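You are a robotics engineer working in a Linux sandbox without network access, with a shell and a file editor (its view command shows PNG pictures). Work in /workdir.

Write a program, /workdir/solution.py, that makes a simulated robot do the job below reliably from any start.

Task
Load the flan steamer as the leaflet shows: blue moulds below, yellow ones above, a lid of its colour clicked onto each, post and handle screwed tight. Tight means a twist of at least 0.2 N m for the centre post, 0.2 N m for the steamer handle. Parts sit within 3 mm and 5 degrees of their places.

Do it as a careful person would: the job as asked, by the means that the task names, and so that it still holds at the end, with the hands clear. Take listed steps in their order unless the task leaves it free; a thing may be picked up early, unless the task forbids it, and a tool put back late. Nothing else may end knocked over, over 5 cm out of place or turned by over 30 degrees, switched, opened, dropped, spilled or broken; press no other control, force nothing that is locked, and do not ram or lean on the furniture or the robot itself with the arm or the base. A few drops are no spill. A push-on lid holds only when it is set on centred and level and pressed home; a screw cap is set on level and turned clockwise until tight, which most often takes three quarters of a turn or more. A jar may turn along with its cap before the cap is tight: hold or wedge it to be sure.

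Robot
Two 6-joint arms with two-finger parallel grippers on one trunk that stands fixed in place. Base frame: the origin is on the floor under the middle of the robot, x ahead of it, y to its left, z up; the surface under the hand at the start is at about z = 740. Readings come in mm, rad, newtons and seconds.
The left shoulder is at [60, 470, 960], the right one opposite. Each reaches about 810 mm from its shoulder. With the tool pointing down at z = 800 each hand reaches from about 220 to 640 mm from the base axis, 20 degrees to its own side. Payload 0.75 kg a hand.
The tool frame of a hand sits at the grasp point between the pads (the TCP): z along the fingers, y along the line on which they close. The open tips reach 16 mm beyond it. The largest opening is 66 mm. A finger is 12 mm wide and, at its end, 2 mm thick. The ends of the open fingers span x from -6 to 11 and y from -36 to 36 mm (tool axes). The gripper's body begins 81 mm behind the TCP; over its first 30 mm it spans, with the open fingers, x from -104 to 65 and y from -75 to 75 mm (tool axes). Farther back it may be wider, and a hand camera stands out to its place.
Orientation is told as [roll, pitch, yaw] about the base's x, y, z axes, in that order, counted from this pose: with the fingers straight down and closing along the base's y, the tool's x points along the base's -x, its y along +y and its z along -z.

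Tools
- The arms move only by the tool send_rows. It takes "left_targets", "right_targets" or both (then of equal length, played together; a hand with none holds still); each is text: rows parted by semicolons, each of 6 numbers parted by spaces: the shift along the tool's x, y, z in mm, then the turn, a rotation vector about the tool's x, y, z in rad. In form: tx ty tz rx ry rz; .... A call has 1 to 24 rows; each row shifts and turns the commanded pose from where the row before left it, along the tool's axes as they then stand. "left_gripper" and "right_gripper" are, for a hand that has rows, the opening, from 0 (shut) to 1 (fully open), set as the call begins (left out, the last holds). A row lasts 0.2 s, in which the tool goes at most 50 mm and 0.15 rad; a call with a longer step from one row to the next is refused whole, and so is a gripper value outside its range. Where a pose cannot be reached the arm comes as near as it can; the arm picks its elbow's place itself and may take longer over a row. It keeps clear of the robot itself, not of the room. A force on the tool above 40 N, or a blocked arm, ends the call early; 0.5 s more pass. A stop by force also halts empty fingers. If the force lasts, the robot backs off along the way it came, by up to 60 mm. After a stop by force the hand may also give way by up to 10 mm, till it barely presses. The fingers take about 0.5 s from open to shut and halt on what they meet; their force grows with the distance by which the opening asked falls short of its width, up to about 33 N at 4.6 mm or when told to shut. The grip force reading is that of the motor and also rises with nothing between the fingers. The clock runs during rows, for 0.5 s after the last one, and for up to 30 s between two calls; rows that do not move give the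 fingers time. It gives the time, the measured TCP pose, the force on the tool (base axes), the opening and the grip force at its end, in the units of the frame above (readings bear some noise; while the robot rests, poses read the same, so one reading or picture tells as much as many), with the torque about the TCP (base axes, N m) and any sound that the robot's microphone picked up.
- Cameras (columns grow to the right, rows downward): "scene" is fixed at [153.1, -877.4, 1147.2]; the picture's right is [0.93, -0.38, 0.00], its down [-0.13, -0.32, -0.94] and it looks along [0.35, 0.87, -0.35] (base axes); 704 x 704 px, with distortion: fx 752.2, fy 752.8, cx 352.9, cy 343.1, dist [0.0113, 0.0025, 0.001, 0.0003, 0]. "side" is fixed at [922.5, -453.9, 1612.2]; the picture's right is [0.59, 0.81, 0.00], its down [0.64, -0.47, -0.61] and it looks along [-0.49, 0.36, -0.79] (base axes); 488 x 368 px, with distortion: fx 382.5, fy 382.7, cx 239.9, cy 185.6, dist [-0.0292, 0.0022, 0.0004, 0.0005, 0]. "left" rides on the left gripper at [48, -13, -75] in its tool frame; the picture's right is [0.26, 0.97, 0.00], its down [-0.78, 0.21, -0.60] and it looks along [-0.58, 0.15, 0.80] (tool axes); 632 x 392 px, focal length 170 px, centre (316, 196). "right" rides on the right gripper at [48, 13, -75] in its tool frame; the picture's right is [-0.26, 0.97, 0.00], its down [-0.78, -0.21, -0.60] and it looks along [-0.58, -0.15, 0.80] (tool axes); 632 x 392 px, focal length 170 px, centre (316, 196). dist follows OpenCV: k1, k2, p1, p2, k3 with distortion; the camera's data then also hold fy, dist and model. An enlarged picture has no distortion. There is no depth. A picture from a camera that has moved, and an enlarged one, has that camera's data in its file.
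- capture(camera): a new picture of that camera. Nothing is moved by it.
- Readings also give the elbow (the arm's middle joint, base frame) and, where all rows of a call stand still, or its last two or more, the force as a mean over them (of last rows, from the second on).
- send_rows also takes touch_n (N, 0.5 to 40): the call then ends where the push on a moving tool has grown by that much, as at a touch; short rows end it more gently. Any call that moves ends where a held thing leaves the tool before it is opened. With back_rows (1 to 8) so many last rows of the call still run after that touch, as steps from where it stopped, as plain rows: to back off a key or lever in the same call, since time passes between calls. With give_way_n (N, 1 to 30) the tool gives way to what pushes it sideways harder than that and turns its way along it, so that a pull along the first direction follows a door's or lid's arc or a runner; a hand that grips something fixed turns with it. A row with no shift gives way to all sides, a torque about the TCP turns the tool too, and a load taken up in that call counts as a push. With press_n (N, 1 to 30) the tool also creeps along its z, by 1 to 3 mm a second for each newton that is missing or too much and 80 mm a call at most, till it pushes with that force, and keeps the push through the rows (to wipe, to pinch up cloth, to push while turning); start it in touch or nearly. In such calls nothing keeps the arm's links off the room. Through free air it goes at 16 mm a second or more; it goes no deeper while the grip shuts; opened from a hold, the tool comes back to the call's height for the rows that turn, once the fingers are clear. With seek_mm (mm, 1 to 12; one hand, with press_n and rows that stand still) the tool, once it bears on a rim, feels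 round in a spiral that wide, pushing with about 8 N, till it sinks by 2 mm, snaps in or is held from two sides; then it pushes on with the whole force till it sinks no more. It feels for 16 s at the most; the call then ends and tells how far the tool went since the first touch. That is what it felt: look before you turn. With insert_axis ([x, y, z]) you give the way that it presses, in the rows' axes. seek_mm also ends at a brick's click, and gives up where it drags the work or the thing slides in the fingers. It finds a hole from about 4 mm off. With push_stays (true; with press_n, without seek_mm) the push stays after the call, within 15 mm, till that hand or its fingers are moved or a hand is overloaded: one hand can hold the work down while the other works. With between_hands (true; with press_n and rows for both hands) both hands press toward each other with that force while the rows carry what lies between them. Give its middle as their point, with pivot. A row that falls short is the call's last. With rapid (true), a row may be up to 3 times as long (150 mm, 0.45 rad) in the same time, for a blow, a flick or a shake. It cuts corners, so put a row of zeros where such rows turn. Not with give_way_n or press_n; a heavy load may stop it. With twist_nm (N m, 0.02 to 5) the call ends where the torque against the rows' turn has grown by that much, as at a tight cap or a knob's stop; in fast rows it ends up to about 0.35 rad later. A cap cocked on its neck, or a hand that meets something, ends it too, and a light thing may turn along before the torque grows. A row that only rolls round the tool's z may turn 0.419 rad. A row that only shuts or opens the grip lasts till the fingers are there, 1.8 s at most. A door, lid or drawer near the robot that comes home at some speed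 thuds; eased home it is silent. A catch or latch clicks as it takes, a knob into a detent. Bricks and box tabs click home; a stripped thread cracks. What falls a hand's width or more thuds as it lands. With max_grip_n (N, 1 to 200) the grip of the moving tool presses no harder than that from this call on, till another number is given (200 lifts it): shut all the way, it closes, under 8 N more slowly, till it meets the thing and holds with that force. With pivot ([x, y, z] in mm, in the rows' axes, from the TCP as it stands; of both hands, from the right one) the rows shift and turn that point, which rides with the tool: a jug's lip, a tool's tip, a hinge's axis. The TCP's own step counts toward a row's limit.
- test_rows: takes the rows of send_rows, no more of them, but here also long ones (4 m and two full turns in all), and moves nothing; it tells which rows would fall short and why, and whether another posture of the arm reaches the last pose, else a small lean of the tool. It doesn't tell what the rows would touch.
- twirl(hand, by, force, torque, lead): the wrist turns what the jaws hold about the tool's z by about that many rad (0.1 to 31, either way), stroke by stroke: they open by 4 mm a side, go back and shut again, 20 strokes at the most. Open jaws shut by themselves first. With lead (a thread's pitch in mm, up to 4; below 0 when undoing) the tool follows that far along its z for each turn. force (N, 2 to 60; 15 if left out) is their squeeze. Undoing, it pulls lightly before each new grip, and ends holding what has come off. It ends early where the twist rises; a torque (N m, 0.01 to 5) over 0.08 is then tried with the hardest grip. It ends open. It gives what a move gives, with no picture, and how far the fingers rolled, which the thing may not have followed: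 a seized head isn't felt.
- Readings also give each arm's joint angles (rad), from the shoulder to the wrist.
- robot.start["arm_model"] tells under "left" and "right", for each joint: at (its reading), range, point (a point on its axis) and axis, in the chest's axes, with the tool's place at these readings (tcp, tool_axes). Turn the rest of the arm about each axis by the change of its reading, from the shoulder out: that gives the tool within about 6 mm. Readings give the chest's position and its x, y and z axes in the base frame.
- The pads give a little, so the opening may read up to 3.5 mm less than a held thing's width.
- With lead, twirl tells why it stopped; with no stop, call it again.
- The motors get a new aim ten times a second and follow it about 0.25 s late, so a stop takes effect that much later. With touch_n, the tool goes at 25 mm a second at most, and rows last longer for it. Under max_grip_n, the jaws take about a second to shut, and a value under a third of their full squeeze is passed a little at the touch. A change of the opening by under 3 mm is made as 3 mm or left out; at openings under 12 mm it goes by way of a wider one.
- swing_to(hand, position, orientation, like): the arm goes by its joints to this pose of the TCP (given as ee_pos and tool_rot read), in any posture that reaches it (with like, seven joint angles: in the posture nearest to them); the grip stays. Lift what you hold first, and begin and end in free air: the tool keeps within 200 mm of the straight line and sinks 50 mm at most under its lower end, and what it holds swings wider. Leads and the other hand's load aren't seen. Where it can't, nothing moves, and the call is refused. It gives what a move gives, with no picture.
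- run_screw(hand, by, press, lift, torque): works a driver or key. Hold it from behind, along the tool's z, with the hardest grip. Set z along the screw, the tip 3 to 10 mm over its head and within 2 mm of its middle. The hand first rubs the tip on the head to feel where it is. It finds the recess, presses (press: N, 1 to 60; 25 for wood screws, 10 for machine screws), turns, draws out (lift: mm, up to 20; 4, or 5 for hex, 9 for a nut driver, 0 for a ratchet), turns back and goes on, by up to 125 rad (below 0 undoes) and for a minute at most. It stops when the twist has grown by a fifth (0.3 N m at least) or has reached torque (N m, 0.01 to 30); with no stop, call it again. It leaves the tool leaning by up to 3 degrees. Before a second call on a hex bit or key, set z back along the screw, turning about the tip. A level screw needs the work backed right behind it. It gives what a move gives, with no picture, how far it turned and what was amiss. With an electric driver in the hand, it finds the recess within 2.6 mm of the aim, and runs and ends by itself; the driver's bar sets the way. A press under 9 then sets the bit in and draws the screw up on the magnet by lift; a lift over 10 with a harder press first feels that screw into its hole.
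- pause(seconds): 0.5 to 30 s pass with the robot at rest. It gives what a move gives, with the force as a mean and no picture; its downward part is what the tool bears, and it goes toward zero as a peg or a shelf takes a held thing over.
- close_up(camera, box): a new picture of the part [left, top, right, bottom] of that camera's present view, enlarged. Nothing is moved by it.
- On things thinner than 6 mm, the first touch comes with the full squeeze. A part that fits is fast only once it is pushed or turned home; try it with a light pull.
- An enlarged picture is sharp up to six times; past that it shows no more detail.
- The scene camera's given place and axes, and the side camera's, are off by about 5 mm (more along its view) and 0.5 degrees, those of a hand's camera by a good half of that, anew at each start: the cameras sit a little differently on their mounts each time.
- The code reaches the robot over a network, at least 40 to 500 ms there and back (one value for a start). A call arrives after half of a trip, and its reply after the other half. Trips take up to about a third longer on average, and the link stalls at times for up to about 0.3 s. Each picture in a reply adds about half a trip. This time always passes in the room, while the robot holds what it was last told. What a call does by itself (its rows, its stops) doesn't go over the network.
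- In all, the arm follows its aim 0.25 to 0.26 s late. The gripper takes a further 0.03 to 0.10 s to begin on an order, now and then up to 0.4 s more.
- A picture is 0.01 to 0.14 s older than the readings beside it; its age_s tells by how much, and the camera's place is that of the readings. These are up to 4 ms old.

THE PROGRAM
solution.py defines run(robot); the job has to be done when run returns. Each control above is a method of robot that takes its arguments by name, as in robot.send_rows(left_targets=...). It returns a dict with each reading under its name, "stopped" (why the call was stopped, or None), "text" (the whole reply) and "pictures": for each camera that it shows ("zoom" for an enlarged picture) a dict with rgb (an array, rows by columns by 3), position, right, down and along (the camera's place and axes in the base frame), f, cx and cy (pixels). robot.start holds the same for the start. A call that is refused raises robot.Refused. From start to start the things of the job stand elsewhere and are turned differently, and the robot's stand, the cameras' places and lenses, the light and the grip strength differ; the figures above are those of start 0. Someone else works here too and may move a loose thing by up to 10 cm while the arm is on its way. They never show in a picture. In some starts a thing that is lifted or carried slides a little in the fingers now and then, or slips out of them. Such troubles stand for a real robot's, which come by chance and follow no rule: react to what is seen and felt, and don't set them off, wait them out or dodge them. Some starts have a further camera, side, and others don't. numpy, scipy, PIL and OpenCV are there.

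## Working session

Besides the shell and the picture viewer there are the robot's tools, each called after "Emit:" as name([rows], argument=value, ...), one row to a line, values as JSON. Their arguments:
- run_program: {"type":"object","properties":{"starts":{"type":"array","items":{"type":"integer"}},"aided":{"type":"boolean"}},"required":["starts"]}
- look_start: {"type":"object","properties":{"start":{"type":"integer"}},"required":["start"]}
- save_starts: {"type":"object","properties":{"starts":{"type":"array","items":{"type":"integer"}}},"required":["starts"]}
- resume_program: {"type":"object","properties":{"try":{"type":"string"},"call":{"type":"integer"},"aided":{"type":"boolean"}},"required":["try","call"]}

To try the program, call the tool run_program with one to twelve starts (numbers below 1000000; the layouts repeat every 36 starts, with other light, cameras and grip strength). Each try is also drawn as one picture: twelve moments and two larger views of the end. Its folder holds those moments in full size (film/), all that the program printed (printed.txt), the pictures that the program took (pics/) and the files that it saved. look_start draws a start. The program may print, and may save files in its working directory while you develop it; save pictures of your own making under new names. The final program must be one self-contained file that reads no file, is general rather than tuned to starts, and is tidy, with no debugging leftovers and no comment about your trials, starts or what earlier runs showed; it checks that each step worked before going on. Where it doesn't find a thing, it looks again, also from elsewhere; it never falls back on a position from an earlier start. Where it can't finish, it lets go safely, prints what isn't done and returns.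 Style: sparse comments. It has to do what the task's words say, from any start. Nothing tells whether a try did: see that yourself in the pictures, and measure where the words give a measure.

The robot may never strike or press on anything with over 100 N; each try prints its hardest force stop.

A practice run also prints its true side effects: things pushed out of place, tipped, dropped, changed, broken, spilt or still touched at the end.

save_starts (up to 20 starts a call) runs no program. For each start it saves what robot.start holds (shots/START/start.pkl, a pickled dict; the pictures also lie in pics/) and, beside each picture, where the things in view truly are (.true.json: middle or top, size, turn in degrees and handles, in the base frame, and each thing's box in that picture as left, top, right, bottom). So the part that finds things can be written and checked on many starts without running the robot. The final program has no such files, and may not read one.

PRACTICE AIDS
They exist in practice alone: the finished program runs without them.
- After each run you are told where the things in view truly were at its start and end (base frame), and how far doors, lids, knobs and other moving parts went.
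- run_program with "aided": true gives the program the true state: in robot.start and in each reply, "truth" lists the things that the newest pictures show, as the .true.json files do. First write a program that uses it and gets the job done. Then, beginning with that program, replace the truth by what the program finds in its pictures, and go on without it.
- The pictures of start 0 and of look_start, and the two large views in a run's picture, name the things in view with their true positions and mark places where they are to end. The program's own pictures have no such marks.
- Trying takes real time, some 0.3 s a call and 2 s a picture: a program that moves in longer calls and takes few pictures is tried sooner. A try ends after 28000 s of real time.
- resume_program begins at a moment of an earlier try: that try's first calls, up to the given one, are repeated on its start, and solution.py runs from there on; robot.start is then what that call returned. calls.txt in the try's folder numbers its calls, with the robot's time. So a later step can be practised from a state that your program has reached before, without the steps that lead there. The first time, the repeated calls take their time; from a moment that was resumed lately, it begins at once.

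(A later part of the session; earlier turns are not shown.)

```bash
cd /workdir/dev; cat p3_task.py
```

```text
# ---------------------------------------------------------------- the things on the table

class Kind:
    """A sort of part: where it is pinched, its width there, the opening for it, how deep its seat takes it,
    and the leans (degrees) at which it may lie after a fall."""

    def __init__(self, name, shape, count, pinch=0.0, pad=TIP, width=0.0, gape=0.0, engage=0.0, leans=()):
        self.name, self.shape, self.count, self.leans = name, shape, count, np.array(leans) * DEG
        self.pinch, self.pad, self.width, self.gape, self.engage = pinch, np.array(pad), width, gape, engage


PAN_KIND, STAND_KIND = Kind("pan", PAN, 1), Kind("stand", STAND, 0)
RACK_KIND = Kind("rack", RACK, 2, 14, (2.5, 0, 8), 21, 38, STUD, (0, 12, 24))
MOULD_KINDS = {c: Kind(c + " mould", MOULDS[c], 3, 40, (2.5, 0, 4), 55, 66, 6.5, (0, 20, 40, 62, 82, 110))
               for c in MOULDS}
LID_KINDS = {c: Kind(c + " lid", LIDS[c], 3, 21.5, (2.5, 0, 8.5), 15, 38, 4.7, (0, 20, 40, 62, 146)) for c in LIDS}
POST_KIND = Kind("post", POST, 1, 60, (0, 0, 6), 28, 48, 7, (0, 20, 55, 82, 108))
HANDLE_KIND = Kind("handle", HANDLE, 1, 63, (0, 0, 6), 34, 54, 7, (0, 20, 55, 82, 108))
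SCREWS = (POST_KIND, HANDLE_KIND)
STAND_TOP, PEG_SPACING, THREAD, LID_REST, LID_HOME = TABLE + 14, 81.0, 4.0, 40.3, 39.0
ARM_SPAN, PLAY = 755.0, 1.8

# What gives each kind away in a wide picture: a hue, as a ring or disc at some height.
SIGNS = [("grey", (0, 80), 4, [RACK_KIND]),
         ("yellow", (0, 30), 22, [MOULD_KINDS["yellow"], LID_KINDS["yellow"]]),
         ("blue", (0, 30), 20, [MOULD_KINDS["blue"], LID_KINDS["blue"]]),
         ("grey", (23, 31), MOULD_HEIGHT, [MOULD_KINDS["blue"]]),  # from above, only the rim shows
         ("dark", (0, 18), 78, [HANDLE_KIND]), ("grey", (0, 16), 50, [POST_KIND])]
KINDS = list(dict.fromkeys(kind for *_, kinds in SIGNS for kind in kinds))


class Thing:
    """`floor`: the height at which it is known to stand level; `base`: the part that bears it, at the point `home`."""

    def __init__(self, kind, pose, floor=None):
        self.kind, self.shape, self.pose, self.floor = kind, kind.shape, pose, floor
        self.base, self.home, self.held = None, None, None
        self.aligned_with, self.trims, self.turned, self.tight = 0, 0, 0.0, False

    @property
    def at(self):
        return self.pose[:3, 3]

    @property
    def middle(self):
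        return apply(self.pose, self.shape.height / 2 * UP)

    def level(self):
        return self.pose if self.floor is None else upright([*self.at[:2], self.floor], yaw_of(self.pose))

    def cloud(self, margin=0.0, pose=None):
        points = self.shape.outline
        spread = np.sign(points - [0, 0, self.shape.height / 2]) * UP + points * [1, 1, 0] / np.hypot(
            points[:, :1], points[:, 1:2])
        return apply(self.pose if pose is None else pose, points + margin * spread)

    def pillars(self):
        """Upright columns (x, y, radius, top) that enclose the thing."""
        lean = lean_of(self.pose)
        if lean > 6 * DEG:
            points = self.cloud()
            return np.c_[points[:, :2], np.full(len(points), 7), points[:, 2]]
        circles = self.shape.circles[self.shape.circles[:, 2] > 3.95]
        centres = apply(self.pose, circles[:, [0, 1, 3]])
        columns = np.c_[centres[:, :2], np.maximum(circles[:, 2], 8), centres[:, 2] + circles[:, 2] * np.sin(lean)]
        if self.kind is PAN_KIND:
            columns = np.r_[columns, [[*apply(self.pose, (x, y, 0))[:2], 20, TABLE + 24]
                                      for x in (-15, 15) for y in (-98, 98)]]
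        return columns


def pillars(things, floor=TABLE):
    return np.concatenate([[[0, 0, 1e4, floor]], *(t.pillars() for t in things)])


def headroom(points, columns, margin):
    """How far the points could sink before they meet a column that is within the margin of them."""
    aside = np.hypot(points[:, :1] - columns[:, 0], points[:, 1:2] - columns[:, 1]) - columns[:, 2]
    return np.where(aside < margin, points[:, 2:] - columns[:, 3], np.inf).min()


def ramped(heights, way):
    """The heights along a way, raised so that they have no dips and no slope of over 45 degrees."""
    heights = np.minimum(np.maximum.accumulate(heights), np.maximum.accumulate(heights[::-1])[::-1])
    return (heights - np.abs(way[:, None] - way)).max(1)


def swung(A, B, turn, part):
    """The hand's axes on the way from A to B, turning about the vertical by `turn` in all."""
    return rot(UP * turn * part) @ blend(A, frame(R=rot(-UP * turn)) @ B, part)[:3, :3]


def at_depths(view, pose, rises):
    """The pose shifted along the line of sight, by these heights."""
    ray = view.pose[:3, 3] - pose[:3, 3]
    return [frame(ray / ray[2] * rise) @ pose for rise in rises]


class Bench:
    """What is known of the things on the table, and the looking and travelling between them."""

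    def __init__(self, robot):
        self.robot = robot
        self.left, self.right = self.arms = Arm(robot, "left"), Arm(robot, "right")
        self.things, self.parked, self.tuned, self.lost, self.doubts = [], [], [], {}, []

    def all(self, kind):
        return [t for t in self.things if t.kind is kind]

    def loose(self, kind):
        return [t for t in self.all(kind) if t.base is None]

    def missing(self, kind):
        return len(self.all(kind)) < kind.count

    @property
    def pan(self):
        return self.all(PAN_KIND)[0]

    def nearest_arm(self, point):
        return min(self.arms, key=lambda arm: apart(arm.shoulder, point))

    def family(self, root):
        return [root] + [member for t in self.things if t.base is root for member in self.family(t)]

    def around(self, point, *but, within=330):
        return [t for t in self.things if t not in but and apart(t.at, point) < within]

    def forget(self, thing):
        self.things.remove(thing)
        fall = max(headroom(thing.cloud(), pillars(self.things), -6), 0)
        self.lost[thing.kind] = [thing.middle - fall * UP, *self.lost.get(thing.kind, [])[:1]]

    def doubt(self, thing, words):
        """Forgets a thing that isn't what or where it seemed; the same find has to be clearer the next time."""
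        self.forget(thing)
        self.doubts.append(thing)
        return Trouble(words)

    def astray(self, arm, words):
        self.tuned = [other for other in self.tuned if other is not arm]
        return Astray(words)

    # ---- travelling

    def travel(self, arm, goal, width=None, **options):
        """Takes the hand to the goal, over all that stands or might have been put in between."""
        for other in self.arms:
            if other is not arm and other not in self.parked:
                self.park(other)
        self.parked = [other for other in self.parked if other is not arm]
        self.cross(arm, goal, width, **options)

    def park(self, arm):
        self.cross(arm, frame((300, 540 * arm.side, TABLE + 270), tool_axes(0.3 * arm.side, 0)), FULL_WIDTH)
        self.parked.append(arm)

    def cross(self, arm, goal, width, **options):
        start, load = arm.hand, arm.load
        cloud = hand_cloud(max(arm.width, width or 0))
        cloud = np.r_[cloud, load.cloud(0, load.held)] if load else cloud
        columns = pillars([t for t in self.things if t is not load], TABLE + MOULD_HEIGHT - 2)
        for course in self.courses(arm, goal):
            poses = [raised(pose, -pose[2, 3]) for pose in course]
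            need = np.array([12 - headroom(np.r_[apply(pose, cloud), arm.forearm(pose)], columns, 18 if load else 28)
                             for pose in poses])
            if not load:
                need = np.maximum(need + 10, min(TABLE + 90, max(start[2, 3], goal[2, 3])))
            need = np.array([need[max(k - 2, 0):k + 3].max() for k in range(0, len(poses), 3)])
            way = np.cumsum([0] + [apart(a[:3, 3], b[:3, 3]) for a, b in zip(poses[::3], poses[3::3])])
            ends = np.r_[start[2, 3], np.zeros(len(way) - 2), goal[2, 3]]
            low, high = ramped(need, way), ramped(np.maximum(need, ends), way)
            for least in (high, np.maximum(high, TABLE + 130), np.maximum(high, TABLE + 220),
                          np.linspace(ends[0], ends[-1], len(way)), min(ends[0], ends[-1])):
                heights = np.maximum(low, least)
                stops = [raised(pose, height) for pose, height in zip(poses[::3], heights)]
                level = np.abs(heights - ends) < 2
                stops = stops[int(level[0]):len(stops) - int(level[-1])] + [goal]
                if arm.path(stops, 48):
                    return arm.move(*stops, pace=48, width=width, **options)
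        raise Short(f"the {arm.name} hand has no way to {goal[:3, 3].round()}")

    @staticmethod
    def courses(arm, goal):
        """Ways to the goal as seen from above, with three poses to a row: straight, then by the joints."""
        start, end = arm.hand, arm.posture(goal)
        corners = [start[:2, 3], goal[:2, 3]]
        if apart(*corners) > 130:  # keep in front of the leaflet
            corners[1:1] = [(600, y) for x, y in corners if x > 610]
        corners = np.array(corners)
        marks = np.r_[0, np.cumsum(np.linalg.norm(np.diff(corners, axis=0), axis=1) + 1e-6)]
        pace, short = (32 if arm.load else 44), wrap(azimuth_of(goal) - azimuth_of(start))
        pitch = np.linalg.norm(rotvec(swung(start, goal, short, 0).T @ rot(-UP * short) @ goal[:3, :3]))
        for turn in (short, short - np.sign(short) * 2 * np.pi, None)[:2 + (end is not None)]:
            angle = np.abs(end - arm.q).max() if turn is None else np.hypot(turn, pitch)
            parts = np.linspace(0, 1, 3 * int(max(marks[-1] / pace, angle / 0.135) + 1) + 1)
            yield [frame([*(np.interp(part * marks[-1], marks, c) for c in corners.T), 0],
                         arm.fk(arm.q + part * (end - arm.q) + arm.offsets)[:3, :3] if turn is None
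                         else swung(start, goal, turn, part)) for part in parts]

    def look_from(self, arm, point, height, swing=0.0):
        """Brings the point on the table into the free part of the hand camera's view; tells if that was possible."""
        for tilt in np.array([12, 25, 0, 38, 50]) * DEG:
            R = tool_axes(arm.bearing(point) + swing, tilt)
            ray = R @ [-0.17, 0, 1]
            goal = frame([*point[:2], TABLE] + ray * height / ray[2] - R @ arm.mount[:3, 3], R)
            if arm.reaches(goal):
                self.travel(arm, goal, FULL_WIDTH)
                return True
        return False

    # ---- looking

    def fit(self, view, thing, guess, **options):
        others = [(t.shape, t.pose) for t in self.around(guess[:3, 3], thing, within=190)]
        return Fit(view, guess, alone(thing.shape), others, **options)

    def sight(self, arm, thing, search, learn=True):
        """Looks where exactly a loose thing stands; one that has gone is forgotten."""
        level, screw = thing.floor is not None, thing.kind in SCREWS
        spread = (6, 5, 0.1, 0.1) if not level else (6, 2, 0.005, 0.05) if screw else (6, 4, 0.015, 0.05)
        view = arm.view(thing.cloud(search + 4, thing.level()))
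        fit = best_of((self.fit(view, thing, guess, spread=spread, search=span,
                                search_yaw=0.1 * (thing.kind is RACK_KIND and span > 10))
                       for guess in at_depths(view, thing.level(), (0,) if screw else (0, 6, -6, 12))
                       for span in sorted({search, min(search, 9) if screw else search})), 0.6 if screw else 0.8)
        show("sight " + thing.kind.name, fit)  #D
        faint = thing.kind is POST_KIND and apart(fit.pose[:3, 3], thing.at) < 15
        if not fit.good(0.35 if faint else 0.5 if screw else 0.6) or fit.share < 0.85 and fit.mismatch() > 0.4:
            raise self.doubt(thing, f"the {thing.kind.name} is not where it was")
        thing.pose = arm.calibrate(fit, thing.floor) @ fit.pose if learn and level and not screw else fit.pose

    def fit_group(self, view, root, guess, spread, search=0.0, search_yaw=0.0):
        """Fits a part of the steamer with all that it bears."""
        members = self.family(root)
        others = [(t.shape, t.pose) for t in self.around(root.at, *members, within=260)]
        parts = [(t.shape, inv(root.pose) @ t.pose) for t in members]
        return Fit(view, guess, parts, others, spread, search, search_yaw)

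    def fit_family(self, view, root, search, steady=False):
        """A loose rack may have tipped on its hub, unless it is evenly loaded and untouched (`steady`)."""
        rack, again = root.kind is RACK_KIND, search < 5
        spread = (5, 2 if again else 4, 0.004 if steady else 0.03, 0.04 if rack else 0.001)
        fit = lambda guess: self.fit_group(view, root, guess, spread, search, 0.07 * rack)
        last = upright(root.at, yaw_of(root.pose)) if steady else root.pose
        best = best_of(map(fit, [last] * again + at_depths(view, root.level(), (0, -5, 5))), 0.78, 0.09 * again)
        if rack and best.share < 0.6:
            tipped = [nudged(root.level(), np.r_[0, 0, 0, polar(4 * DEG, a * DEG)]) for a in range(0, 360, 60)]
            best = best_of(chain([best], map(fit, tipped)), 0.78, 0.05)
        show("family " + root.kind.name, best)  #D
        return best

    def sight_family(self, arm, view, root, search, learn=False, steady=False):
        fit, before = self.fit_family(view, root, search, steady), root.pose
        if fit.good(0.4, 40):
            self.carry_along(root, fit.pose)
            if root.kind is RACK_KIND and sum(self.settle(view, t) for t in self.things if t.base is root) > 0.4:
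                fit = self.fit_group(view, root, root.pose, (3, 3, 0.004 if steady else 0.02, 0.03), 1)
                show("settled", fit)  #D
        if fit.good(0.5, 40):
            return self.carry_along(root, arm.calibrate(fit, root.floor) @ fit.pose if learn else fit.pose)
        self.carry_along(root, before)
        if search > 5:
            raise self.astray(arm, "the steamer is not where it was")

    def settle(self, view, thing):
        """Follows a mould or a screw within its play on the rack; tells how far it had moved."""
        fit, rack = self.fit_group(view, thing, thing.pose, (0.8, 0.4, 0.005, 0.001), 2.5), thing.base
        if not fit.good(0.45, 40):
            return 0
        play = (apply(inv(rack.pose), fit.pose[:3, 3]) - thing.home) * [1, 1, 0]
        shift = apply(rack.pose, thing.home + play / max(np.linalg.norm(play) / PLAY, 1)) - thing.at
        log("   settle", thing.kind.name, play, shift, fit.share, fit.count)  #D
        for member in self.family(thing):
            member.pose = frame(shift) @ member.pose
        return np.linalg.norm(shift)

    def carry_along(self, root, pose):
        members, change, shift = self.family(root), pose @ inv(root.pose), frame(pose[:3, 3] - root.at)
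        for t in self.family(self.pan):
            t.pose = (change if t in members else shift) @ t.pose

    def sight_load(self, arm, view):
        """Looks how the load sits in the fingers; tells whether it was seen."""
        thing = arm.load
        thing.pose = arm.hand @ thing.held
        fit = self.fit(view, thing, thing.pose, spread=(1.5, 1.2, 0.012, 0.03), search=2)
        if not fit.good(0.75):
            slid = best_of((self.fit(view, thing, raised(thing.pose, -drop), spread=(3, 3, 0.08, 0.08), search=5,
                                     search_yaw=0.5 * (thing.kind is RACK_KIND)) for drop in (0, 4, -5, 8, -10)), 0.85)
            fit = slid if slid.share > fit.share + 0.12 else fit
        show("held " + thing.kind.name, fit)  #D
        log("   slid", difference(inv(arm.hand) @ fit.pose, thing.held) * [1, 1, 1, 57, 57, 57], "w", arm.width)  #D
        if fit.good(0.53):
            thing.pose, thing.held = fit.pose, inv(arm.hand) @ fit.pose
        return fit.good(0.53)

    def overview(self):
        picture = self.robot.capture(camera="scene")["pictures"]["scene"]
        return View(picture, frame(picture["position"], np.transpose([picture[k] for k in ("right", "down", "along")])))

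    def pan_change(self, before):
        """The share of the red round the pan that the fixed camera didn't see there before."""
        points, view = self.pan.at + block((-210, -210, 15), (210, 210, 15), 3), self.overview()
        known = cv2.dilate(before.tinted("red").astype(np.uint8), np.ones((5, 5), np.uint8)) > 0
        red = view.sample(view.tinted("red"), points)
        log("   PAN CHANGE", (red & ~view.sample(known, points)).sum(), red.sum())  #D
        return (red & ~view.sample(known, points)).sum() / (red.sum() + 100)

    # ---- searching

    def survey(self):
        for arm in self.arms:
            arm.find_mount(self.robot.start["pictures"][arm.name])
            arm.sync()
        self.sweep([(550, 130, 320), (400, 250, 330), (370, 500, 320), (600, 520, 320), (450, -90, 340),
                    (370, -270, 320), (580, -330, 320)], KINDS)

    def sweep(self, spots, kinds, tipped=False):
        """Looks at these spots (x, y, height, swing) and then all over the table, until the kinds are complete."""
        grid = [(x, y, 300, swing) for swing in (0, 0.7) for y in (570, 340, 100, -120, -340) for x in (350, 640)]
        for k, (x, y, *manner) in enumerate(spots + grid):
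            if not any(self.missing(kind) for kind in kinds):
                return
            arm = self.nearest_arm((x, y))
            self.tune(arm)
            if self.look_from(arm, (x, y), *manner):
                self.scan(arm, kinds, tipped, thorough=tipped or k >= len(spots))

    def search(self, kind):
        spots = [(x + dx, y + dy, 270, swing) for x, y, _ in self.lost.get(kind, [])
                 for dx, dy, swing in ((0, 0, 0), (70, 70, 0.9), (70, -70, -0.9), (-90, 0, 0))]
        self.sweep(spots, [kind, HANDLE_KIND] if kind is POST_KIND else [kind], True)

    def scan(self, arm, wanted, tipped, thorough):
        """Takes a closer look at all that might be one of the missing things."""
        wide = arm.view()
        for hue, radii, height, kinds in SIGNS:
            tried, misses = [], 0
            while misses < 2 + thorough and any(k in wanted and self.missing(k) for k in kinds):
                if kinds == [POST_KIND] and (self.post_by_stand(arm) or not thorough):
                    break
                wide.pose = arm.hand @ arm.mount
                known = [t.cloud(7) for t in self.things if hue not in LIDS or t.kind in kinds]
                seeds = [seed for seed in wide.blobs(hue, radii, TABLE + height, known)
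                         if apart(seed, self.nearest_arm(seed).shoulder) < ARM_SPAN + 45 * (kinds[0] in SCREWS)
                         and apart(seed, wide.pose[:3, 3]) < (160 if radii[0] else 330 + 150 * thorough)]
                for spot in [spot for k in kinds if self.missing(k) for spot in self.lost.get(k, [])[::-1]]:
                    seeds = sorted(seeds + [spot] * int(wide.sees(spot[None])[0]), key=lambda s: apart(s, spot) > 130)
                seeds = [seed for seed in seeds if all(apart(seed, other) > 25 for other in tried)]
                if not seeds:
                    break
                tried.append(seeds[0])
                misses += not self.examine(arm, seeds[0], kinds, tipped)

    def review(self, arm):
        """Looks whether a mould or a lid has come to lie near the hand since the table was last seen."""
        wide, point, count = arm.view(), arm.hand[:3, 3], len(self.things)
        for hue, radii, height, kinds in SIGNS[1:3]:
            for seed in wide.blobs(hue, radii, TABLE + height, [t.cloud(15) for t in self.things])[:3]:
                if apart(seed, point) < 170 and apart(seed, self.nearest_arm(seed).shoulder) < ARM_SPAN:
                    self.examine(arm, seed, kinds, False)
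        if len(self.things) > count:
            raise Trouble(f"a {self.things[-1].kind.name} has been moved")

    def tune(self, arm):
        """The pan tells how the hand really stands, and ties the two arms' measures together."""
        if arm not in self.tuned and not self.seek_pan(arm):
            raise Trouble("the pan can't be found")

    def seek_pan(self, arm):
        middle = (450, 80) if self.missing(PAN_KIND) else self.pan.at
        for swing, height in ((0, 330), (0.5, 300), (-0.5, 400), (0, 440)):
            if self.look_from(arm, middle, height, swing):
                if not arm.mount_found:
                    arm.find_mount(self.robot.capture(camera=arm.name)["pictures"][arm.name])
                    log("MOUNT FOUND", arm.name, arm.mount_found)  #D
                if any(self.find_pan(arm, seed) for seed in arm.view().blobs("red", (86, 100), TABLE + 20, [])[:2]):
                    return True
        return False

    def find_pan(self, arm, seed):
        view, at = arm.view(seed + block((-135, -135, 0), (135, 135, 0), 90)), seed
        others = [] if self.missing(PAN_KIND) else [(t.shape, t.pose) for t in self.family(self.pan)[1:]]
        for lean in (0.08, 0.03):
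            shift = frame((at - self.pan.at) * [1, 1, 0]) if others else None
            fit = max((Fit(view, guess, alone(PAN), [(shape, shift @ pose) for shape, pose in others],
                           (15, 250 * lean, lean, 0.001), 400 * lean)
                       for guess in at_depths(view, upright([*at[:2], TABLE]), np.arange(-2, 3) * 100 * lean)),
                      key=lambda f: f.share)
            show("pan", fit)  #D
            if not fit.good(0.55, 80 if others else 200):
                return False
            at = (arm.calibrate(fit, TABLE) @ fit.pose)[:3, 3]
            view.pose = arm.hand @ arm.mount
        if self.missing(PAN_KIND):
            self.things.append(Thing(PAN_KIND, upright(at), TABLE))
            self.pan.pose = upright(at, self.heading(view))
        elif apart(at, self.pan.at) < 25 and not others:
            log("shift", self.pan.at - at)  #D
            arm.shift((self.pan.at - at) * [1, 1, 0])
        else:
            self.carry_along(self.pan, upright(at, yaw_of(self.pan.pose)))
            self.carry_along(self.pan, upright(at, self.heading(view)))
        self.tuned.append(arm)
        return True

    def heading(self, view):
        """The direction square to the pan's ears; where they are hidden, the one last seen."""
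        points = np.array([self.pan.at + polar(r, a * DEG, 22) for r in (103, 106, 109) for a in range(360)])
        outside = np.isinf(view.cast(view.project(points), [(t.shape, t.pose) for t in self.family(self.pan)])[0])
        red = (view.sample(view.tinted("red") - 0.5, points) * outside).reshape(6, 180).mean(0)
        score = sum(np.roll(red, k) * np.clip((14.3 - abs(k)) / 2, -1, 1) for k in range(-30, 31))
        near = np.roll(score, 5 - score.argmax())[:11]
        if near[5] < 6 or near[5] - max(near[0], near[10]) < 1.4:
            return yaw_of(self.pan.pose)
        between = (near[6] - near[4]) / (4 * near[5] - 2 * near[4] - 2 * near[6] + 1e-9)
        return wrap((score.argmax() - 90 + between) * DEG, np.pi)

    def examine(self, arm, seed, kinds, tipped):
        reach = max(max(k.shape.radius, k.shape.height * (0.8 if tipped else 0.5)) for k in kinds) + 38
        view = arm.view(seed + block((-reach, -reach, -15), (reach, reach, 25), 300))
        found = [self.recognise(view, Thing(kind, np.eye(4)), seed, tipped) for kind in kinds]
        score, fit, thing = max(found, key=lambda item: item[0])
        show("found %s %.2f" % (thing.kind.name, score), fit)  #D
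        doubts = sum(t.kind is thing.kind and apart(t.at, fit.pose[:3, 3]) < 20 for t in self.doubts)
        least = 0.58 if thing.kind not in SCREWS else 0.48 if thing.floor else 0.63
        if score < least + 0.08 * doubts + 0.12 * (not self.missing(thing.kind)):
            return False
        learn = thing.floor is not None and thing.kind not in SCREWS
        thing.pose = arm.calibrate(fit, thing.floor) @ fit.pose if learn else fit.pose
        if not learn:
            thing.pose, = at_depths(view, thing.pose, [max(TABLE - thing.cloud()[:, 2].min(), 0)])
        self.things = [t for t in self.things if t not in self.loose(thing.kind) or apart(t.at, thing.at) > 35]
        self.things.append(thing)
        return True

    def recognise(self, view, thing, seed, tipped):
        """How well the thing explains what is seen toward the seed: standing, else in any pose of rest."""
        kind, eye, screw = thing.kind, view.pose[:3, 3], thing.kind in SCREWS
        ray = (seed - eye) / (seed[2] - eye[2])
        rate = lambda fit, strict=1.0: (fit.share - strict * fit.mismatch()) * min(1, fit.count / 70)
        turn = 60 * DEG * (kind is RACK_KIND)
        floor = STAND_TOP if screw and self.over_stand(seed) else TABLE
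        middle = seed + ray * (floor + 0.75 * thing.shape.height - seed[2]) * screw
        fit = self.fit(view, thing, upright([*middle[:2], floor]), search=32, search_yaw=turn,
                       spread=(8, 3, 0.01, 0.1) if screw else (8, 5, 0.025, 0.1))
        score, thing.floor = rate(fit, 0.5), floor
        if not tipped or score > 0.72 - 0.1 * screw and lean_of(fit.pose) < 2 * DEG and abs(fit.pose[2, 3] - floor) < 4:
            return score, fit, thing
        columns, fits = pillars(self.around(seed, within=260)), []
        centre = (kind.pinch if screw else thing.shape.height / 2) * UP
        for lean in kind.leans:
            for direction in np.linspace(0, 2 * np.pi, max(int(18 * np.sin(lean)), 1), endpoint=False):
                R = rot(polar(lean, direction)) @ rot(UP * yaw_of(fit.pose))
                poses = [frame(seed + ray * (z - seed[2]) - R @ centre, R) for z in np.arange(TABLE, TABLE + 230, 3)]
                free = np.array([headroom(thing.cloud(0, pose), columns, -6) > -2 for pose in poses])
                fits += [self.fit(view, thing, poses[k + 1], spread=(8, 8, 0.2, 0.2), search=60 if screw else 15,
                                  search_yaw=0.17 * (screw and np.sin(lean) > 0.5))
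                         for k in np.flatnonzero(free[1:] & ~free[:-1])[:3 - screw]]
        for other in sorted(fits, key=rate)[-6:]:
            other = self.fit(view, thing, other.pose, spread=(8, 8, 0.2, 0.2), search=6, search_yaw=turn)
            cloud, lean = thing.cloud(0, other.pose), lean_of(other.pose)
            propped = headroom(cloud, pillars(self.things, 0), 10) < 15
            at_rest = (np.abs(lean / DEG - [0, 83, 108 if screw else 146, 180]).min() < 9
                       and cloud[:, 2].min() < TABLE + 15)
            rating = rate(other) - 0.15 * (lean > 125 * DEG)
            if (propped or at_rest) and cloud[:, 2].min() > TABLE - 12 and rating > score + 0.05 * bool(thing.floor):
                score, fit, thing.floor = rating, other, None
        return score, fit, thing

    def over_stand(self, point):
        return all(apart(point, apply(stand.pose, (PEG_SPACING / 2, 0, 0))) < 75 for stand in self.all(STAND_KIND))

    def post_by_stand(self, arm):
        """The post stands on the other peg of the wooden stand that bears the handle."""
        for handle in self.loose(HANDLE_KIND):
            if handle.floor != STAND_TOP or POST_KIND in self.lost and self.all(STAND_KIND):
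                continue
            view = arm.view(handle.at + block((-120, -120, 0), (120, 120, 70), 300))
            angles, board = np.arange(0, 360, 2) * DEG, block((10, -20, 0), (100, 20, 0), 5)
            pine = view.tinted("pine") - 0.3
            scores = [view.sample(pine, apply(upright(handle.level()[:3, 3], a), board)).mean() for a in angles]
            stand = upright(handle.level()[:3, 3] * [1, 1, 0] + TABLE * UP, angles[np.argmax(scores)])
            post = Thing(POST_KIND, upright(apply(stand, (PEG_SPACING, 0, STAND_TOP - TABLE))), STAND_TOP)
            fit = self.fit(view, post, post.pose, spread=(5, 2, 0.005, 0.1), search=12)
            show("post by stand %.2f" % max(scores), fit)  #D
            if max(scores) > 0.1:
                post.pose = fit.pose if fit.good(0.45) else post.pose
                self.things = [t for t in self.things if t.kind is not STAND_KIND] + [post, Thing(STAND_KIND, stand)]
                return True
        return False
```

```bash
cd /workdir/dev; cat lg.sh; cat x12.py; cat build.py; sed -n 60,140p ../runs/042_start26/printed.txt | cut -c1-220; ls ../runs/042_start26 ../runs/042_start26/film
```

```text
#!/bin/bash
grep -v "TEXT\|^   slid\|  move\|TRUTH\|   settle " /workdir/runs/$1/log.txt | sed 's/ {.swing_to.*//' | cut -c1-${2:-170}
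_insert, _change, DONE, FORCE = Job.insert, Job.pan_change, {}, []
def insert(self, arm, seat):
    key = (arm.load.kind.name, seat.base.kind.name)
    rng = np.random.default_rng(int(self.robot.start["left_ee_pos"][0] * 10) + len(DONE))
    if key not in DONE:
        DONE[key] = 1
        shift = polar(rng.uniform(55, 85), rng.choice([90, -90, 130, -130]) * DEG)
        self.carry_along(self.pan, frame(shift) @ self.pan.pose)
        if key[0] == "rack" and key[1] == "post": FORCE.append(1)
        log("FAKE MOVE", key, shift, FORCE); print("fake", key, shift.round(), FORCE)
    return _insert(self, arm, seat)
Job.insert = insert
Job.pan_change = lambda self, before: FORCE.pop() if FORCE else _change(self, before)
import sys,re
final='final' in sys.argv; extra=[a for a in sys.argv[1:] if a.endswith('.py')]
rd=lambda f:open('/workdir/dev/'+f).read()
s=rd('p1_vision.py')+rd('p2_arm.py')+rd('p3_task.py')+rd('p4_job.py')
if final: s=''.join(l for l in s.splitlines(True) if not l.rstrip().endswith('#D'))
else: s+='\n\n'+rd('dbg.py')+rd('hooks.py')+''.join('\n\n'+rd(e) for e in extra)
for a in sys.argv[1:]:
    if a.endswith('.pkl'):
        import base64,zlib; s+='\nSTATE = %r\n'%base64.b64encode(zlib.compress(open(a,'rb').read()))
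compile(s,'solution.py','exec'); open('/workdir/solution.py','w').write(s); print(len(s.splitlines()),'lines')
../runs/042_start26:
calls.txt
film
film.png
fits.pkl
log.txt
pics
printed.txt
records.pkl
s417.jpg
solution.py
state134.pkl
state149.pkl
state151.pkl
state179.pkl
state200.pkl
state225.pkl
state247.pkl
state268.pkl
state295.pkl
state321.pkl
state349.pkl
state372.pkl
state374.pkl
state401.pkl
state41.pkl
state430.pkl
state465.pkl
state483.pkl
state517.pkl
state551.pkl
state564.pkl
state566.pkl
state594.pkl
state619.pkl
state628.pkl
state648.pkl
state673.pkl
state700.pkl
state724.pkl
state749.pkl
state771.pkl
state789.pkl
state807.pkl
state809.pkl
state830.pkl
state856.pkl
state877.pkl
state922.pkl
state93.pkl
v001.jpg
v002.jpg
v003.jpg
v004.jpg
v005.jpg
v006.jpg
v007.jpg
v008.jpg
v009.jpg
v010.jpg
v011.jpg
v012.jpg
v013.jpg
v014.jpg
v015.jpg
v016.jpg
v017.jpg
v018.jpg
v019.jpg
v020.jpg
v021.jpg
v022.jpg
v023.jpg
v024.jpg
v025.jpg
v026.jpg
v027.jpg
v028.jpg
v029.jpg
v030.jpg
v031.jpg
v032.jpg
v033.jpg
v034.jpg
v035.jpg
v036.jpg
v037.jpg
v038.jpg
v039.jpg
v040.jpg
v041.jpg
v042.jpg
v043.jpg
v044.jpg
v045.jpg
v046.jpg
v047.jpg
v048.jpg
v049.jpg
v050.jpg
v051.jpg
v052.jpg
v053.jpg
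v054.jpg
v055.jpg
v056.jpg
v057.jpg
v058.jpg
v059.jpg
v060.jpg
v061.jpg
v062.jpg
v063.jpg
v064.jpg
v065.jpg
v066.jpg
v067.jpg
v068.jpg
v069.jpg
v070.jpg
v071.jpg
v072.jpg
v073.jpg
v074.jpg
v075.jpg
v076.jpg
v077.jpg
v078.jpg
v079.jpg
v080.jpg
v081.jpg
v082.jpg
v083.jpg
v084.jpg
v085.jpg
v086.jpg
v087.jpg
v088.jpg
v089.jpg
v090.jpg
v091.jpg
v092.jpg
v093.jpg
v094.jpg
v095.jpg
v096.jpg
v097.jpg
v098.jpg
v099.jpg
v100.jpg
v101.jpg
v102.jpg
v103.jpg
v104.jpg
v105.jpg
v106.jpg
v107.jpg
v108.jpg
v109.jpg
v110.jpg
v111.jpg
v112.jpg
v113.jpg
v114.jpg
v115.jpg
v116.jpg
v117.jpg
v118.jpg
v119.jpg
v120.jpg
v121.jpg
v122.jpg
v123.jpg
v124.jpg
v125.jpg
v126.jpg
v127.jpg
v128.jpg
v129.jpg
v130.jpg
v131.jpg
v132.jpg
v133.jpg
v134.jpg
v135.jpg
v136.jpg
v137.jpg
v138.jpg
v139.jpg
v140.jpg
v141.jpg
v142.jpg
v143.jpg
v144.jpg
v145.jpg
v146.jpg
v147.jpg
v148.jpg
v149.jpg
v150.jpg
v151.jpg
v152.jpg
v153.jpg
v154.jpg
v155.jpg
v156.jpg
v157.jpg
v158.jpg
v159.jpg
v160.jpg
v161.jpg
v162.jpg
v163.jpg
v164.jpg
v165.jpg
v166.jpg
v167.jpg
v168.jpg
v169.jpg
v170.jpg
v171.jpg
v172.jpg
v173.jpg
v174.jpg
v175.jpg
v176.jpg
v177.jpg
v178.jpg
v179.jpg
v180.jpg
v181.jpg
v182.jpg
v183.jpg
v184.jpg
v185.jpg
v186.jpg
v187.jpg
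v188.jpg
v189.jpg
v190.jpg
v191.jpg
v192.jpg
v193.jpg
v194.jpg
v195.jpg
v196.jpg
v197.jpg
v198.jpg
v199.jpg
v200.jpg
v201.jpg
v202.jpg
v203.jpg
v204.jpg
v205.jpg
v206.jpg
v207.jpg
v208.jpg
v209.jpg
v210.jpg
v211.jpg
v212.jpg
v213.jpg
v214.jpg
v215.jpg
v216.jpg
v217.jpg
v218.jpg
v219.jpg
v220.jpg
v221.jpg
v222.jpg
v223.jpg
v224.jpg
v225.jpg
v226.jpg
v227.jpg
v228.jpg
v229.jpg
v230.jpg
v231.jpg
v232.jpg
v233.jpg
v234.jpg
v235.jpg
v236.jpg
v237.jpg
v238.jpg
v239.jpg
v240.jpg
v241.jpg
v242.jpg
v243.jpg
v244.jpg
v245.jpg
v246.jpg
v247.jpg
v248.jpg
v249.jpg
v250.jpg
v251.jpg
v252.jpg
v253.jpg
v254.jpg
v255.jpg
v256.jpg
v257.jpg
v258.jpg
v259.jpg
v260.jpg
v261.jpg
v262.jpg
v263.jpg
v264.jpg
v265.jpg
v266.jpg
v267.jpg
v268.jpg
v269.jpg
v270.jpg
v271.jpg
v272.jpg
v273.jpg
v274.jpg
v275.jpg
v276.jpg
v277.jpg
v278.jpg
v279.jpg
v280.jpg
v281.jpg
v282.jpg
v283.jpg
v284.jpg
v285.jpg
v286.jpg
v287.jpg
v288.jpg
v289.jpg
v290.jpg
v291.jpg
v292.jpg
v293.jpg
v294.jpg
v295.jpg
v296.jpg
v297.jpg
v298.jpg
v299.jpg
v300.jpg
v301.jpg
v302.jpg
v303.jpg
v304.jpg
v305.jpg
v306.jpg
v307.jpg
v308.jpg
v309.jpg
v310.jpg
v311.jpg
v312.jpg
v313.jpg
v314.jpg
v315.jpg
v316.jpg
v317.jpg
v318.jpg
v319.jpg
v320.jpg
v321.jpg
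v322.jpg
v323.jpg
v324.jpg
v325.jpg
v326.jpg
v327.jpg
v328.jpg
v329.jpg
v330.jpg
v331.jpg
v332.jpg
v333.jpg
v334.jpg
v335.jpg
v336.jpg
v337.jpg
v338.jpg
v339.jpg
v340.jpg
v341.jpg
v342.jpg
v343.jpg
v344.jpg
v345.jpg
v346.jpg
v347.jpg
v348.jpg
v349.jpg
v350.jpg
v351.jpg
v352.jpg
v353.jpg
v354.jpg
v355.jpg
v356.jpg
v357.jpg
v358.jpg
v359.jpg
v360.jpg
v361.jpg
v362.jpg
v363.jpg
v364.jpg
v365.jpg
v366.jpg
v367.jpg
v368.jpg
v369.jpg
v370.jpg
v371.jpg
v372.jpg
v373.jpg
v374.jpg
v375.jpg
v376.jpg
v377.jpg
v378.jpg
v379.jpg
v380.jpg
v381.jpg
v382.jpg
v383.jpg
v384.jpg
v385.jpg
v386.jpg
v387.jpg
v388.jpg
v389.jpg
v390.jpg
v391.jpg
v392.jpg
v393.jpg
v394.jpg
v395.jpg
v396.jpg
v397.jpg
v398.jpg
v399.jpg
v400.jpg
v401.jpg
v402.jpg
v403.jpg
v404.jpg
v405.jpg
v406.jpg
v407.jpg
v408.jpg
v409.jpg
v410.jpg
v411.jpg
v412.jpg
v413.jpg
v414.jpg
v415.jpg
v416.jpg

../runs/042_start26/film:
00_0s.png
01_46s.png
02_89s.png
03_138s.png
04_219s.png
05_345s.png
06_475s.png
07_646s.png
08_737s.png
09_912s.png
10_1122s.png
11_1346s.png
```

```bash
cd /workdir/dev; ./lg.sh ../runs/042_start64 | tail -60 | cut -c1-220; grep -n "robot's body" ../runs/*/calls.txt | cut -c1-250 | head -20
```

```text
  v115 settled | [439.1 127.8 758.6] lean 0.4 yaw -0.3 sh 0.90 n 246
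   off [ 1.2  0.4 10.8  0.  -0.9]
  v116 held blue mould | [492.4 127.3 772.3] lean 0.8 yaw -11.4 sh 0.92 n 195
  v117 family rack | [439.3 127.7 758.7] lean 0.4 yaw -0.3 sh 0.90 n 242
   off [ 1.1 -0.  10.6  0.3 -0.4]
  v118 held blue mould | [491.5 128.3 773.2] lean 1.0 yaw -11.4 sh 0.94 n 195
  v119 family rack | [439.5 128.3 758.7] lean 0.4 yaw -0.4 sh 0.90 n 245
   off [ 0.   0.4 11.6  0.6 -0.4]
   down 0 [-0.6 -0.6 -0.1] [-0.8, 0.7, 2.5]
  v120 held blue mould | [490.9 127.4 761.4] lean 0.3 yaw -11.0 sh 0.91 n 194
  v121 family rack | [438.9 128.2 758.7] lean 0.3 yaw -0.5 sh 0.89 n 237
   off [-0.1 -0.4 -0.1  0.2 -0.3]
  v122 family rack | [439.1 127.3 758.4] lean 0.5 yaw -0.4 sh 0.88 n 276
  v123 check blue mould | [491.1 126.5 760.7] lean 0.2 yaw -11.0 sh 0.87 n 231
   placed [-0.1 -0.4 -0.2 -0.3 -0.5  0. ]
MARK setting a blue mould in its place call 263 t 371.8
MOUNT blue lid [ 601.8 -362.4  739.4] right tilt 20.0 [ 0.   0.  40.3] reserve 0
  v124 sight blue lid | [ 603.3 -386.   729.1] lean 0.4 yaw -4.0 sh 0.09 n 148
TROUBLE the blue lid is not where it was 
  v125 found blue lid 0.90 | [ 616.2 -409.1  740.3] lean 0.6 yaw -2.8 sh 0.91 n 123
MARK setting a blue lid in its place call 272 t 387.5
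MOUNT blue lid [ 616.1 -409.1  740.3] right tilt 20.0 [ 0.   0.  40.3] reserve 0
  v126 sight blue lid | [ 615.6 -408.6  742.1] lean 0.3 yaw -2.8 sh 0.95 n 165
  v127 sight blue lid | [ 615.2 -408.6  740.9] lean 0.5 yaw -2.8 sh 0.94 n 197
gripped blue lid 15.2 32.4
  v128 held blue lid | [ 617.5 -408.4  768.4] lean 0.4 yaw -2.8 sh 0.95 n 128
FAKE MOVE ('blue lid', 'blue mould') [-38.1  45.4   0. ] []
TROUBLE the blue lid can't be set down with this grasp 
  v129 held blue lid | [ 619.2 -408.3  814.8] lean 0.9 yaw -2.5 sh 1.00 n 128
  v130 held blue lid | [ 383.9 -117.4  793.6] lean 0.1 yaw 34.8 sh 0.99 n 128
   touch 7 5.59 [0.5, -0.9, 1.6]
   touch 1 1.6 [-0.2, -0.7, 3.1]
   touch -4 1.01 [-1.4, -2.8, 11.4]
MARK setting a blue lid in its place call 292 t 418.6
MOUNT blue lid [ 717.5 -150.8  740.1] right tilt 50.0 [ 0.   0.  40.3] reserve 0
  v131 sight blue lid | [ 715.5 -150.5  740.9] lean 0.3 yaw -0.1 sh 0.98 n 155
  v132 sight blue lid | [ 716.  -149.9  741.9] lean 0.2 yaw -1.5 sh 0.97 n 198
gripped blue lid 14.9 32.9
  v133 held blue lid | [ 715.4 -152.2  763. ] lean 0.2 yaw -0.7 sh 1.00 n 148
  v134 held blue lid | [373.9 126.8 823.3] lean 0.3 yaw 54.7 sh 0.94 n 125
  v135 family rack | [412.8 210.  757.3] lean 3.9 yaw 0.4 sh 0.15 n 320
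TROUBLE the steamer is not where it was 
  v136 held blue lid | [373.5 127.4 866.5] lean 0.5 yaw 55.1 sh 0.94 n 141
  v137 pan | [439.5 129.  737. ] lean 2.1 yaw -0.0 sh 0.78 n 208
  v138 pan | [439.7 126.5 737.8] lean 1.9 yaw 0.0 sh 0.78 n 208
  v139 held blue lid | [ 302.2 -157.7  795.3] lean 0.8 yaw -25.3 sh 0.82 n 135
   touch 7 7.86 [-1.0, -4.4, 2.4]
TROUBLE the right hand fell short 
  v140 held blue lid | [ 302.1 -158.6  792.8] lean 1.4 yaw -25.1 sh 0.83 n 133
  v141 held blue lid | [ 300.6 -162.6  796. ] lean 0.8 yaw -25.0 sh 0.83 n 135
   touch 7 8.24 [-1.5, -3.5, 2.7]
TROUBLE the right hand fell short 
  v142 held blue lid | [ 301.6 -160.6  793.8] lean 0.6 yaw -24.9 sh 0.84 n 135
  v143 held blue lid | [ 300.4 -164.9  794.9] lean 0.4 yaw -25.2 sh 0.81 n 133
   touch 7 8.83 [-1.7, -3.9, 2.5]
TROUBLE the right hand fell short 
  v144 held blue lid | [ 301.1 -162.4  793.1] lean 0.6 yaw -24.7 sh 0.83 n 134
  v145 held blue lid | [ 300.1 -164.9  794.8] lean 0.3 yaw -25.1 sh 0.82 n 132
   touch 7 7.78 [-0.9, -3.1, 2.7]
TROUBLE the right hand fell short 
```

```bash
cd /workdir/dev; ./lg.sh 042_start26 200 | sed -n 1,150p | grep -v "^   off\|settled" 
```

```text
mount left [-3.1  2.3  3.6 -0.1 -0.3  0. ] 0.97
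mount right [-0.3 -0.6 -2.1 -0.1  0.1  0. ] 0.98
  v001 pan | [442.9  85.1 737.9] lean 1.2 yaw 0.0 sh 0.80 n 358
  v002 pan | [439.2  76.8 740. ] lean 0.1 yaw -0.0 sh 0.80 n 359
  v003 found rack 0.97 | [527.3 330.  743.6] lean 0.2 yaw 22.4 sh 1.00 n 228
  v004 found handle 0.80 | [639.8  25.8 756.2] lean 0.1 yaw 0.4 sh 0.86 n 108
  v005 post by stand 0.38 | [609.5  97.  752.1] lean 0.1 yaw 8.8 sh 0.82 n 121
  v006 found yellow lid 0.95 | [373.8 493.3 740.2] lean 0.6 yaw -0.5 sh 0.97 n 76
  v007 found yellow mould 0.99 | [338.4 316.  740.4] lean 0.8 yaw 0.0 sh 0.99 n 152
  v008 found blue lid 0.97 | [489.1 543.6 740.5] lean 0.2 yaw 0.0 sh 1.00 n 81
  v009 found blue mould 0.97 | [338.2 237.4 739.4] lean 0.2 yaw -0.0 sh 0.97 n 167
  v010 found rack 0.04 | [387.  756.3 740. ] lean 0.0 yaw 10.4 sh 0.04 n 309
  v011 found blue mould 1.00 | [319.4 397.  740.8] lean 0.2 yaw -0.0 sh 1.00 n 189
  v012 found rack 0.04 | [491.3 754.5 738.6] lean 0.0 yaw -27.4 sh 0.04 n 318
  v013 found rack 0.05 | [576.3 756.3 739.8] lean 0.1 yaw -29.1 sh 0.05 n 335
  v014 found yellow lid 0.96 | [678.8 511.4 741.5] lean 0.4 yaw -0.0 sh 0.99 n 126
  v015 pan | [436.6  92.6 746.3] lean 1.9 yaw 0.0 sh 0.84 n 367
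  v016 pan | [429.   80.2 739.9] lean 0.1 yaw -0.0 sh 0.84 n 368
shift [10.3 -3.1  0.1]
  v017 found rack 0.97 | [ 480.4 -183.5  742.3] lean 0.5 yaw -36.2 sh 1.00 n 328
  v018 found yellow lid 0.92 | [ 550.6 -328.8  736.2] lean 0.1 yaw 0.2 sh 0.99 n 71
  v019 found yellow mould 0.94 | [297.9  -4.  742. ] lean 0.2 yaw 0.0 sh 0.95 n 175
  v020 found blue lid 0.99 | [ 654.8 -251.2  739.6] lean 0.2 yaw 0.5 sh 1.00 n 114
  v021 found blue lid 0.71 | [ 456.9 -359.3  741.1] lean 0.3 yaw 0.0 sh 0.98 n 51
  v022 found yellow mould 0.99 | [ 340.5 -233.3  740.3] lean 0.1 yaw -0.1 sh 1.00 n 197
  v023 found blue mould 0.92 | [ 302.6 -148.7  740.7] lean 0.3 yaw -0.0 sh 0.93 n 166
THING pan [439.1  76.6 740. ] yaw 0.0
THING rack [528.3 328.7 742.1] yaw 22.4
THING handle [639.8  25.8 756.2] yaw 0.4
THING post [609.5  97.  752.1] yaw 8.8
THING stand [639.8  25.8 740. ] yaw 118.0
THING yellow lid [372.3 493.3 740. ] yaw -0.5
THING yellow mould [338.6 316.  740.4] yaw 0.0
THING blue lid [488.6 543.6 740.3] yaw 0.0
THING blue mould [338.  237.4 739.5] yaw -0.0
THING blue mould [318.9 397.2 740.5] yaw -0.0
THING yellow lid [678.6 511.6 741. ] yaw 0.0
THING rack [ 482.  -183.5  741.4] yaw -36.5
THING yellow lid [ 549.7 -332.5  737.8] yaw -0.4
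THING yellow mould [300.6  -3.8 741. ] yaw -0.4
THING blue lid [ 654.6 -251.4  739.6] yaw 0.5
THING blue lid [ 457.2 -358.7  740.8] yaw 0.2
THING yellow mould [ 340.5 -233.5  740.2] yaw -0.1
THING blue mould [ 302.9 -148.9  740.5] yaw -0.1
MARK finding the parts call 41 t 38.9
MOUNT rack [ 482.  -183.5  741.4] right tilt 25.0 [ 0.  0. 18.] reserve 0
  v024 family pan | [448.1  73.3 741.5] lean 0.2 yaw 0.0 sh 0.88 n 319
  v025 family pan | [448.1  73.3 741.4] lean 0.1 yaw -0.3 sh 0.95 n 275
  v026 sight rack | [ 484.5 -190.7  740.4] lean 0.3 yaw -38.3 sh 0.95 n 244
  v027 sight rack | [ 484.9 -190.6  740.8] lean 0.4 yaw -38.2 sh 0.93 n 277
gripped rack 21.1 31.5
  v028 held rack | [ 482.4 -191.1  759.7] lean 0.8 yaw -38.7 sh 0.97 n 228
FAKE MOVE ('rack', 'pan') [  0.  -61.1   0. ] []
  v029 held rack | [445.5  11.7 805.4] lean 0.6 yaw -5.5 sh 0.96 n 228
   PAN CHANGE 0 1127
  v030 held rack | [446.   12.5 791.7] lean 0.4 yaw -5.3 sh 0.96 n 231
  v031 held rack | [449.7  13.6 795. ] lean 0.2 yaw -5.2 sh 0.96 n 231
  v032 held rack | [448.   11.4 791.9] lean 0.2 yaw -5.2 sh 0.96 n 231
  v033 held rack | [449.2  10.8 792.9] lean 0.2 yaw -5.4 sh 0.96 n 231
   down 0 [ 0.7  0.9 23.6] [0.0, -1.5, 2.2]
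  v034 held rack | [451.5  18.  775.8] lean 3.2 yaw -5.4 sh 0.29 n 230
  v035 held rack | [452.1  16.6 806.3] lean 2.9 yaw -5.2 sh 0.29 n 232
   down 1 [ 0.9 -0.3 20.6] [-0.3, -1.1, 0.1]
  v036 held rack | [451.4  14.4 774.2] lean 1.2 yaw -5.4 sh 0.27 n 232
  v037 held rack | [451.1  13.5 804.8] lean 1.1 yaw -5.0 sh 0.27 n 232
TROUBLE the rack doesn't go into its place 
  v038 held rack | [452.6  14.1 852.8] lean 1.8 yaw -5.5 sh 0.29 n 218
  v039 pan | [437.5  76.4 738.7] lean 0.1 yaw -0.0 sh 0.82 n 308
  v040 pan | [437.4  76.6 739. ] lean 0.1 yaw -0.0 sh 0.81 n 311
  v041 held rack | [ 504.  -167.6  792.7] lean 1.4 yaw -20.2 sh 0.28 n 229
   touch 7 7.92 [-4.6, -3.2, 0.6]
   touch 1 3.04 [2.2, -0.1, 2.1]
   touch -4 -1.14 [-1.1, -1.4, 5.3]
MARK setting a rack in its place call 93 t 108.2
MOUNT rack [ 505.2 -165.9  738.1] right tilt 25.0 [ 0.  0. 18.] reserve 0
  v042 pan | [447.3  74.4 739.6] lean 0.2 yaw -0.0 sh 0.85 n 367
  v043 pan | [447.4  74.3 739.6] lean 0.2 yaw 0.0 sh 0.86 n 368
shift [-10.1   2.6  -0.3]
  v044 family pan | [438.2  75.6 740.1] lean 0.2 yaw -0.2 sh 0.90 n 316
  v045 family pan | [437.9  76.  740.3] lean 0.0 yaw -0.3 sh 0.94 n 287
  v046 sight rack | [ 492.6 -164.   741. ] lean 0.2 yaw -20.7 sh 0.90 n 205
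  v047 sight rack | [ 492.  -164.3  739.6] lean 0.3 yaw -20.8 sh 0.95 n 251
  v048 sight rack | [ 492.7 -163.9  740.6] lean 0.1 yaw -20.8 sh 0.94 n 259
gripped rack 21.1 30.8
  v049 held rack | [ 490.8 -164.4  763.1] lean 0.3 yaw -20.8 sh 0.96 n 226
  v050 held rack | [433.3  77.3 804.5] lean 0.5 yaw -0.3 sh 0.95 n 228
   PAN CHANGE 0 1216
  v051 held rack | [434.2  78.  792.6] lean 0.4 yaw -0.2 sh 0.97 n 228
  v052 held rack | [435.4  78.2 790.8] lean 0.2 yaw -0.3 sh 0.96 n 228
  v053 held rack | [434.3  77.  790.7] lean 0.4 yaw -0.2 sh 0.97 n 240
  v054 held rack | [434.7  77.7 792.7] lean 0.2 yaw -0.2 sh 0.97 n 240
   down 0 [-1.8  4.6 31.6] [-2.7, -3.3, 6.7]
   down 0 [-0.5  0.3 30. ] [5.3, 7.9, -2.7]
   down 1 [ 1.   2.  28.6] [-1.4, -1.2, 5.0]
   down 2 [ 0.1  1.6 22.2] [-2.1, -4.5, 0.5]
  v055 held rack | [437.9  76.1 759.2] lean 2.4 yaw -4.7 sh 0.95 n 239
  v056 check rack | [438.   76.4 758.7] lean 0.1 yaw -4.8 sh 0.84 n 277
   placed [ 0.   0.4  0.5 -0.1 -0.  -0.1]
MARK setting a rack in its place call 134 t 150.1
  v057 family rack | [438.6  77.  758.4] lean 0.5 yaw -5.0 sh 0.98 n 234
ALIGN 4.99 0
  v058 family rack | [437.9  77.4 757.7] lean 0.3 yaw -5.1 sh 0.98 n 166
  v059 family rack | [438.6  77.1 759.1] lean 0.3 yaw -5.1 sh 0.97 n 220
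gripped rack 20.8 30.9
  v060 family rack | [437.8  77.1 758. ] lean 0.1 yaw -1.3 sh 0.97 n 192
   left to turn 1.16
  v061 family rack | [437.5  77.3 758.3] lean 0.1 yaw -0.6 sh 0.97 n 209
   left to turn 0.46
MARK turning the rack call 149 t 172.0
  v062 family rack | [437.7  77.  758.5] lean 0.4 yaw -0.5 sh 0.97 n 239
ALIGN 0.53 1
MARK turning the rack call 151 t 174.6
MOUNT blue mould [ 302.9 -148.9  740.5] right tilt 15.0 [-26. -45.   3.] reserve 0
  v063 sight blue mould | [ 298.6 -147.3  740.3] lean 0.1 yaw -0.1 sh 0.95 n 216
  v064 sight blue mould | [ 298.3 -147.3  740.2] lean 0.0 yaw -0.0 sh 0.98 n 339
gripped blue mould 54.5 30.7
  v065 held blue mould | [ 300.1 -145.1  766.8] lean 0.2 yaw -0.2 sh 0.95 n 278
FAKE MOVE ('blue mould', 'rack') [-39.   46.4   0. ] []
  v066 held blue mould | [371.4  74.4 777. ] lean 1.1 yaw 4.6 sh 0.84 n 178
  v067 family rack | [419.  107.  751.7] lean 4.7 yaw 2.1 sh 0.19 n 133
TROUBLE the steamer is not where it was 
  v068 held blue mould | [371.9  76.2 821.2] lean 0.8 yaw 4.5 sh 0.84 n 271
  v069 pan | [438.1  76.9 738.7] lean 0.4 yaw -0.0 sh 0.83 n 247
  v070 pan | [438.6  76.5 738.9] lean 0.3 yaw -0.0 sh 0.82 n 240
  v071 held blue mould | [ 359.6 -103.1  795.1] lean 0.3 yaw -4.7 sh 0.87 n 281
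   touch 7 8.93 [1.0, 1.4, 1.9]
   touch 1 0.38 [-1.2, -1.6, 2.7]
   touch -4 0.84 [-1.7, -2.2, 6.9]
MARK setting a blue mould in its place call 179 t 218.8
MOUNT blue mould [ 360.9 -102.1  740.8] right tilt 15.0 [-26. -45.   3.] reserve 0
  v072 pan | [437.4  77.2 739.5] lean 0.2 yaw -0.0 sh 0.78 n 282
  v073 pan | [437.5  77.2 739.6] lean 0.1 yaw 0.0 sh 0.79 n 278
  v074 sight blue mould | [ 361.3 -103.1  740.4] lean 0.1 yaw -4.7 sh 0.90 n 216
  v075 sight blue mould | [ 361.3 -102.8  741. ] lean 0.0 yaw -4.7 sh 0.94 n 339
gripped blue mould 54.8 30.6
```

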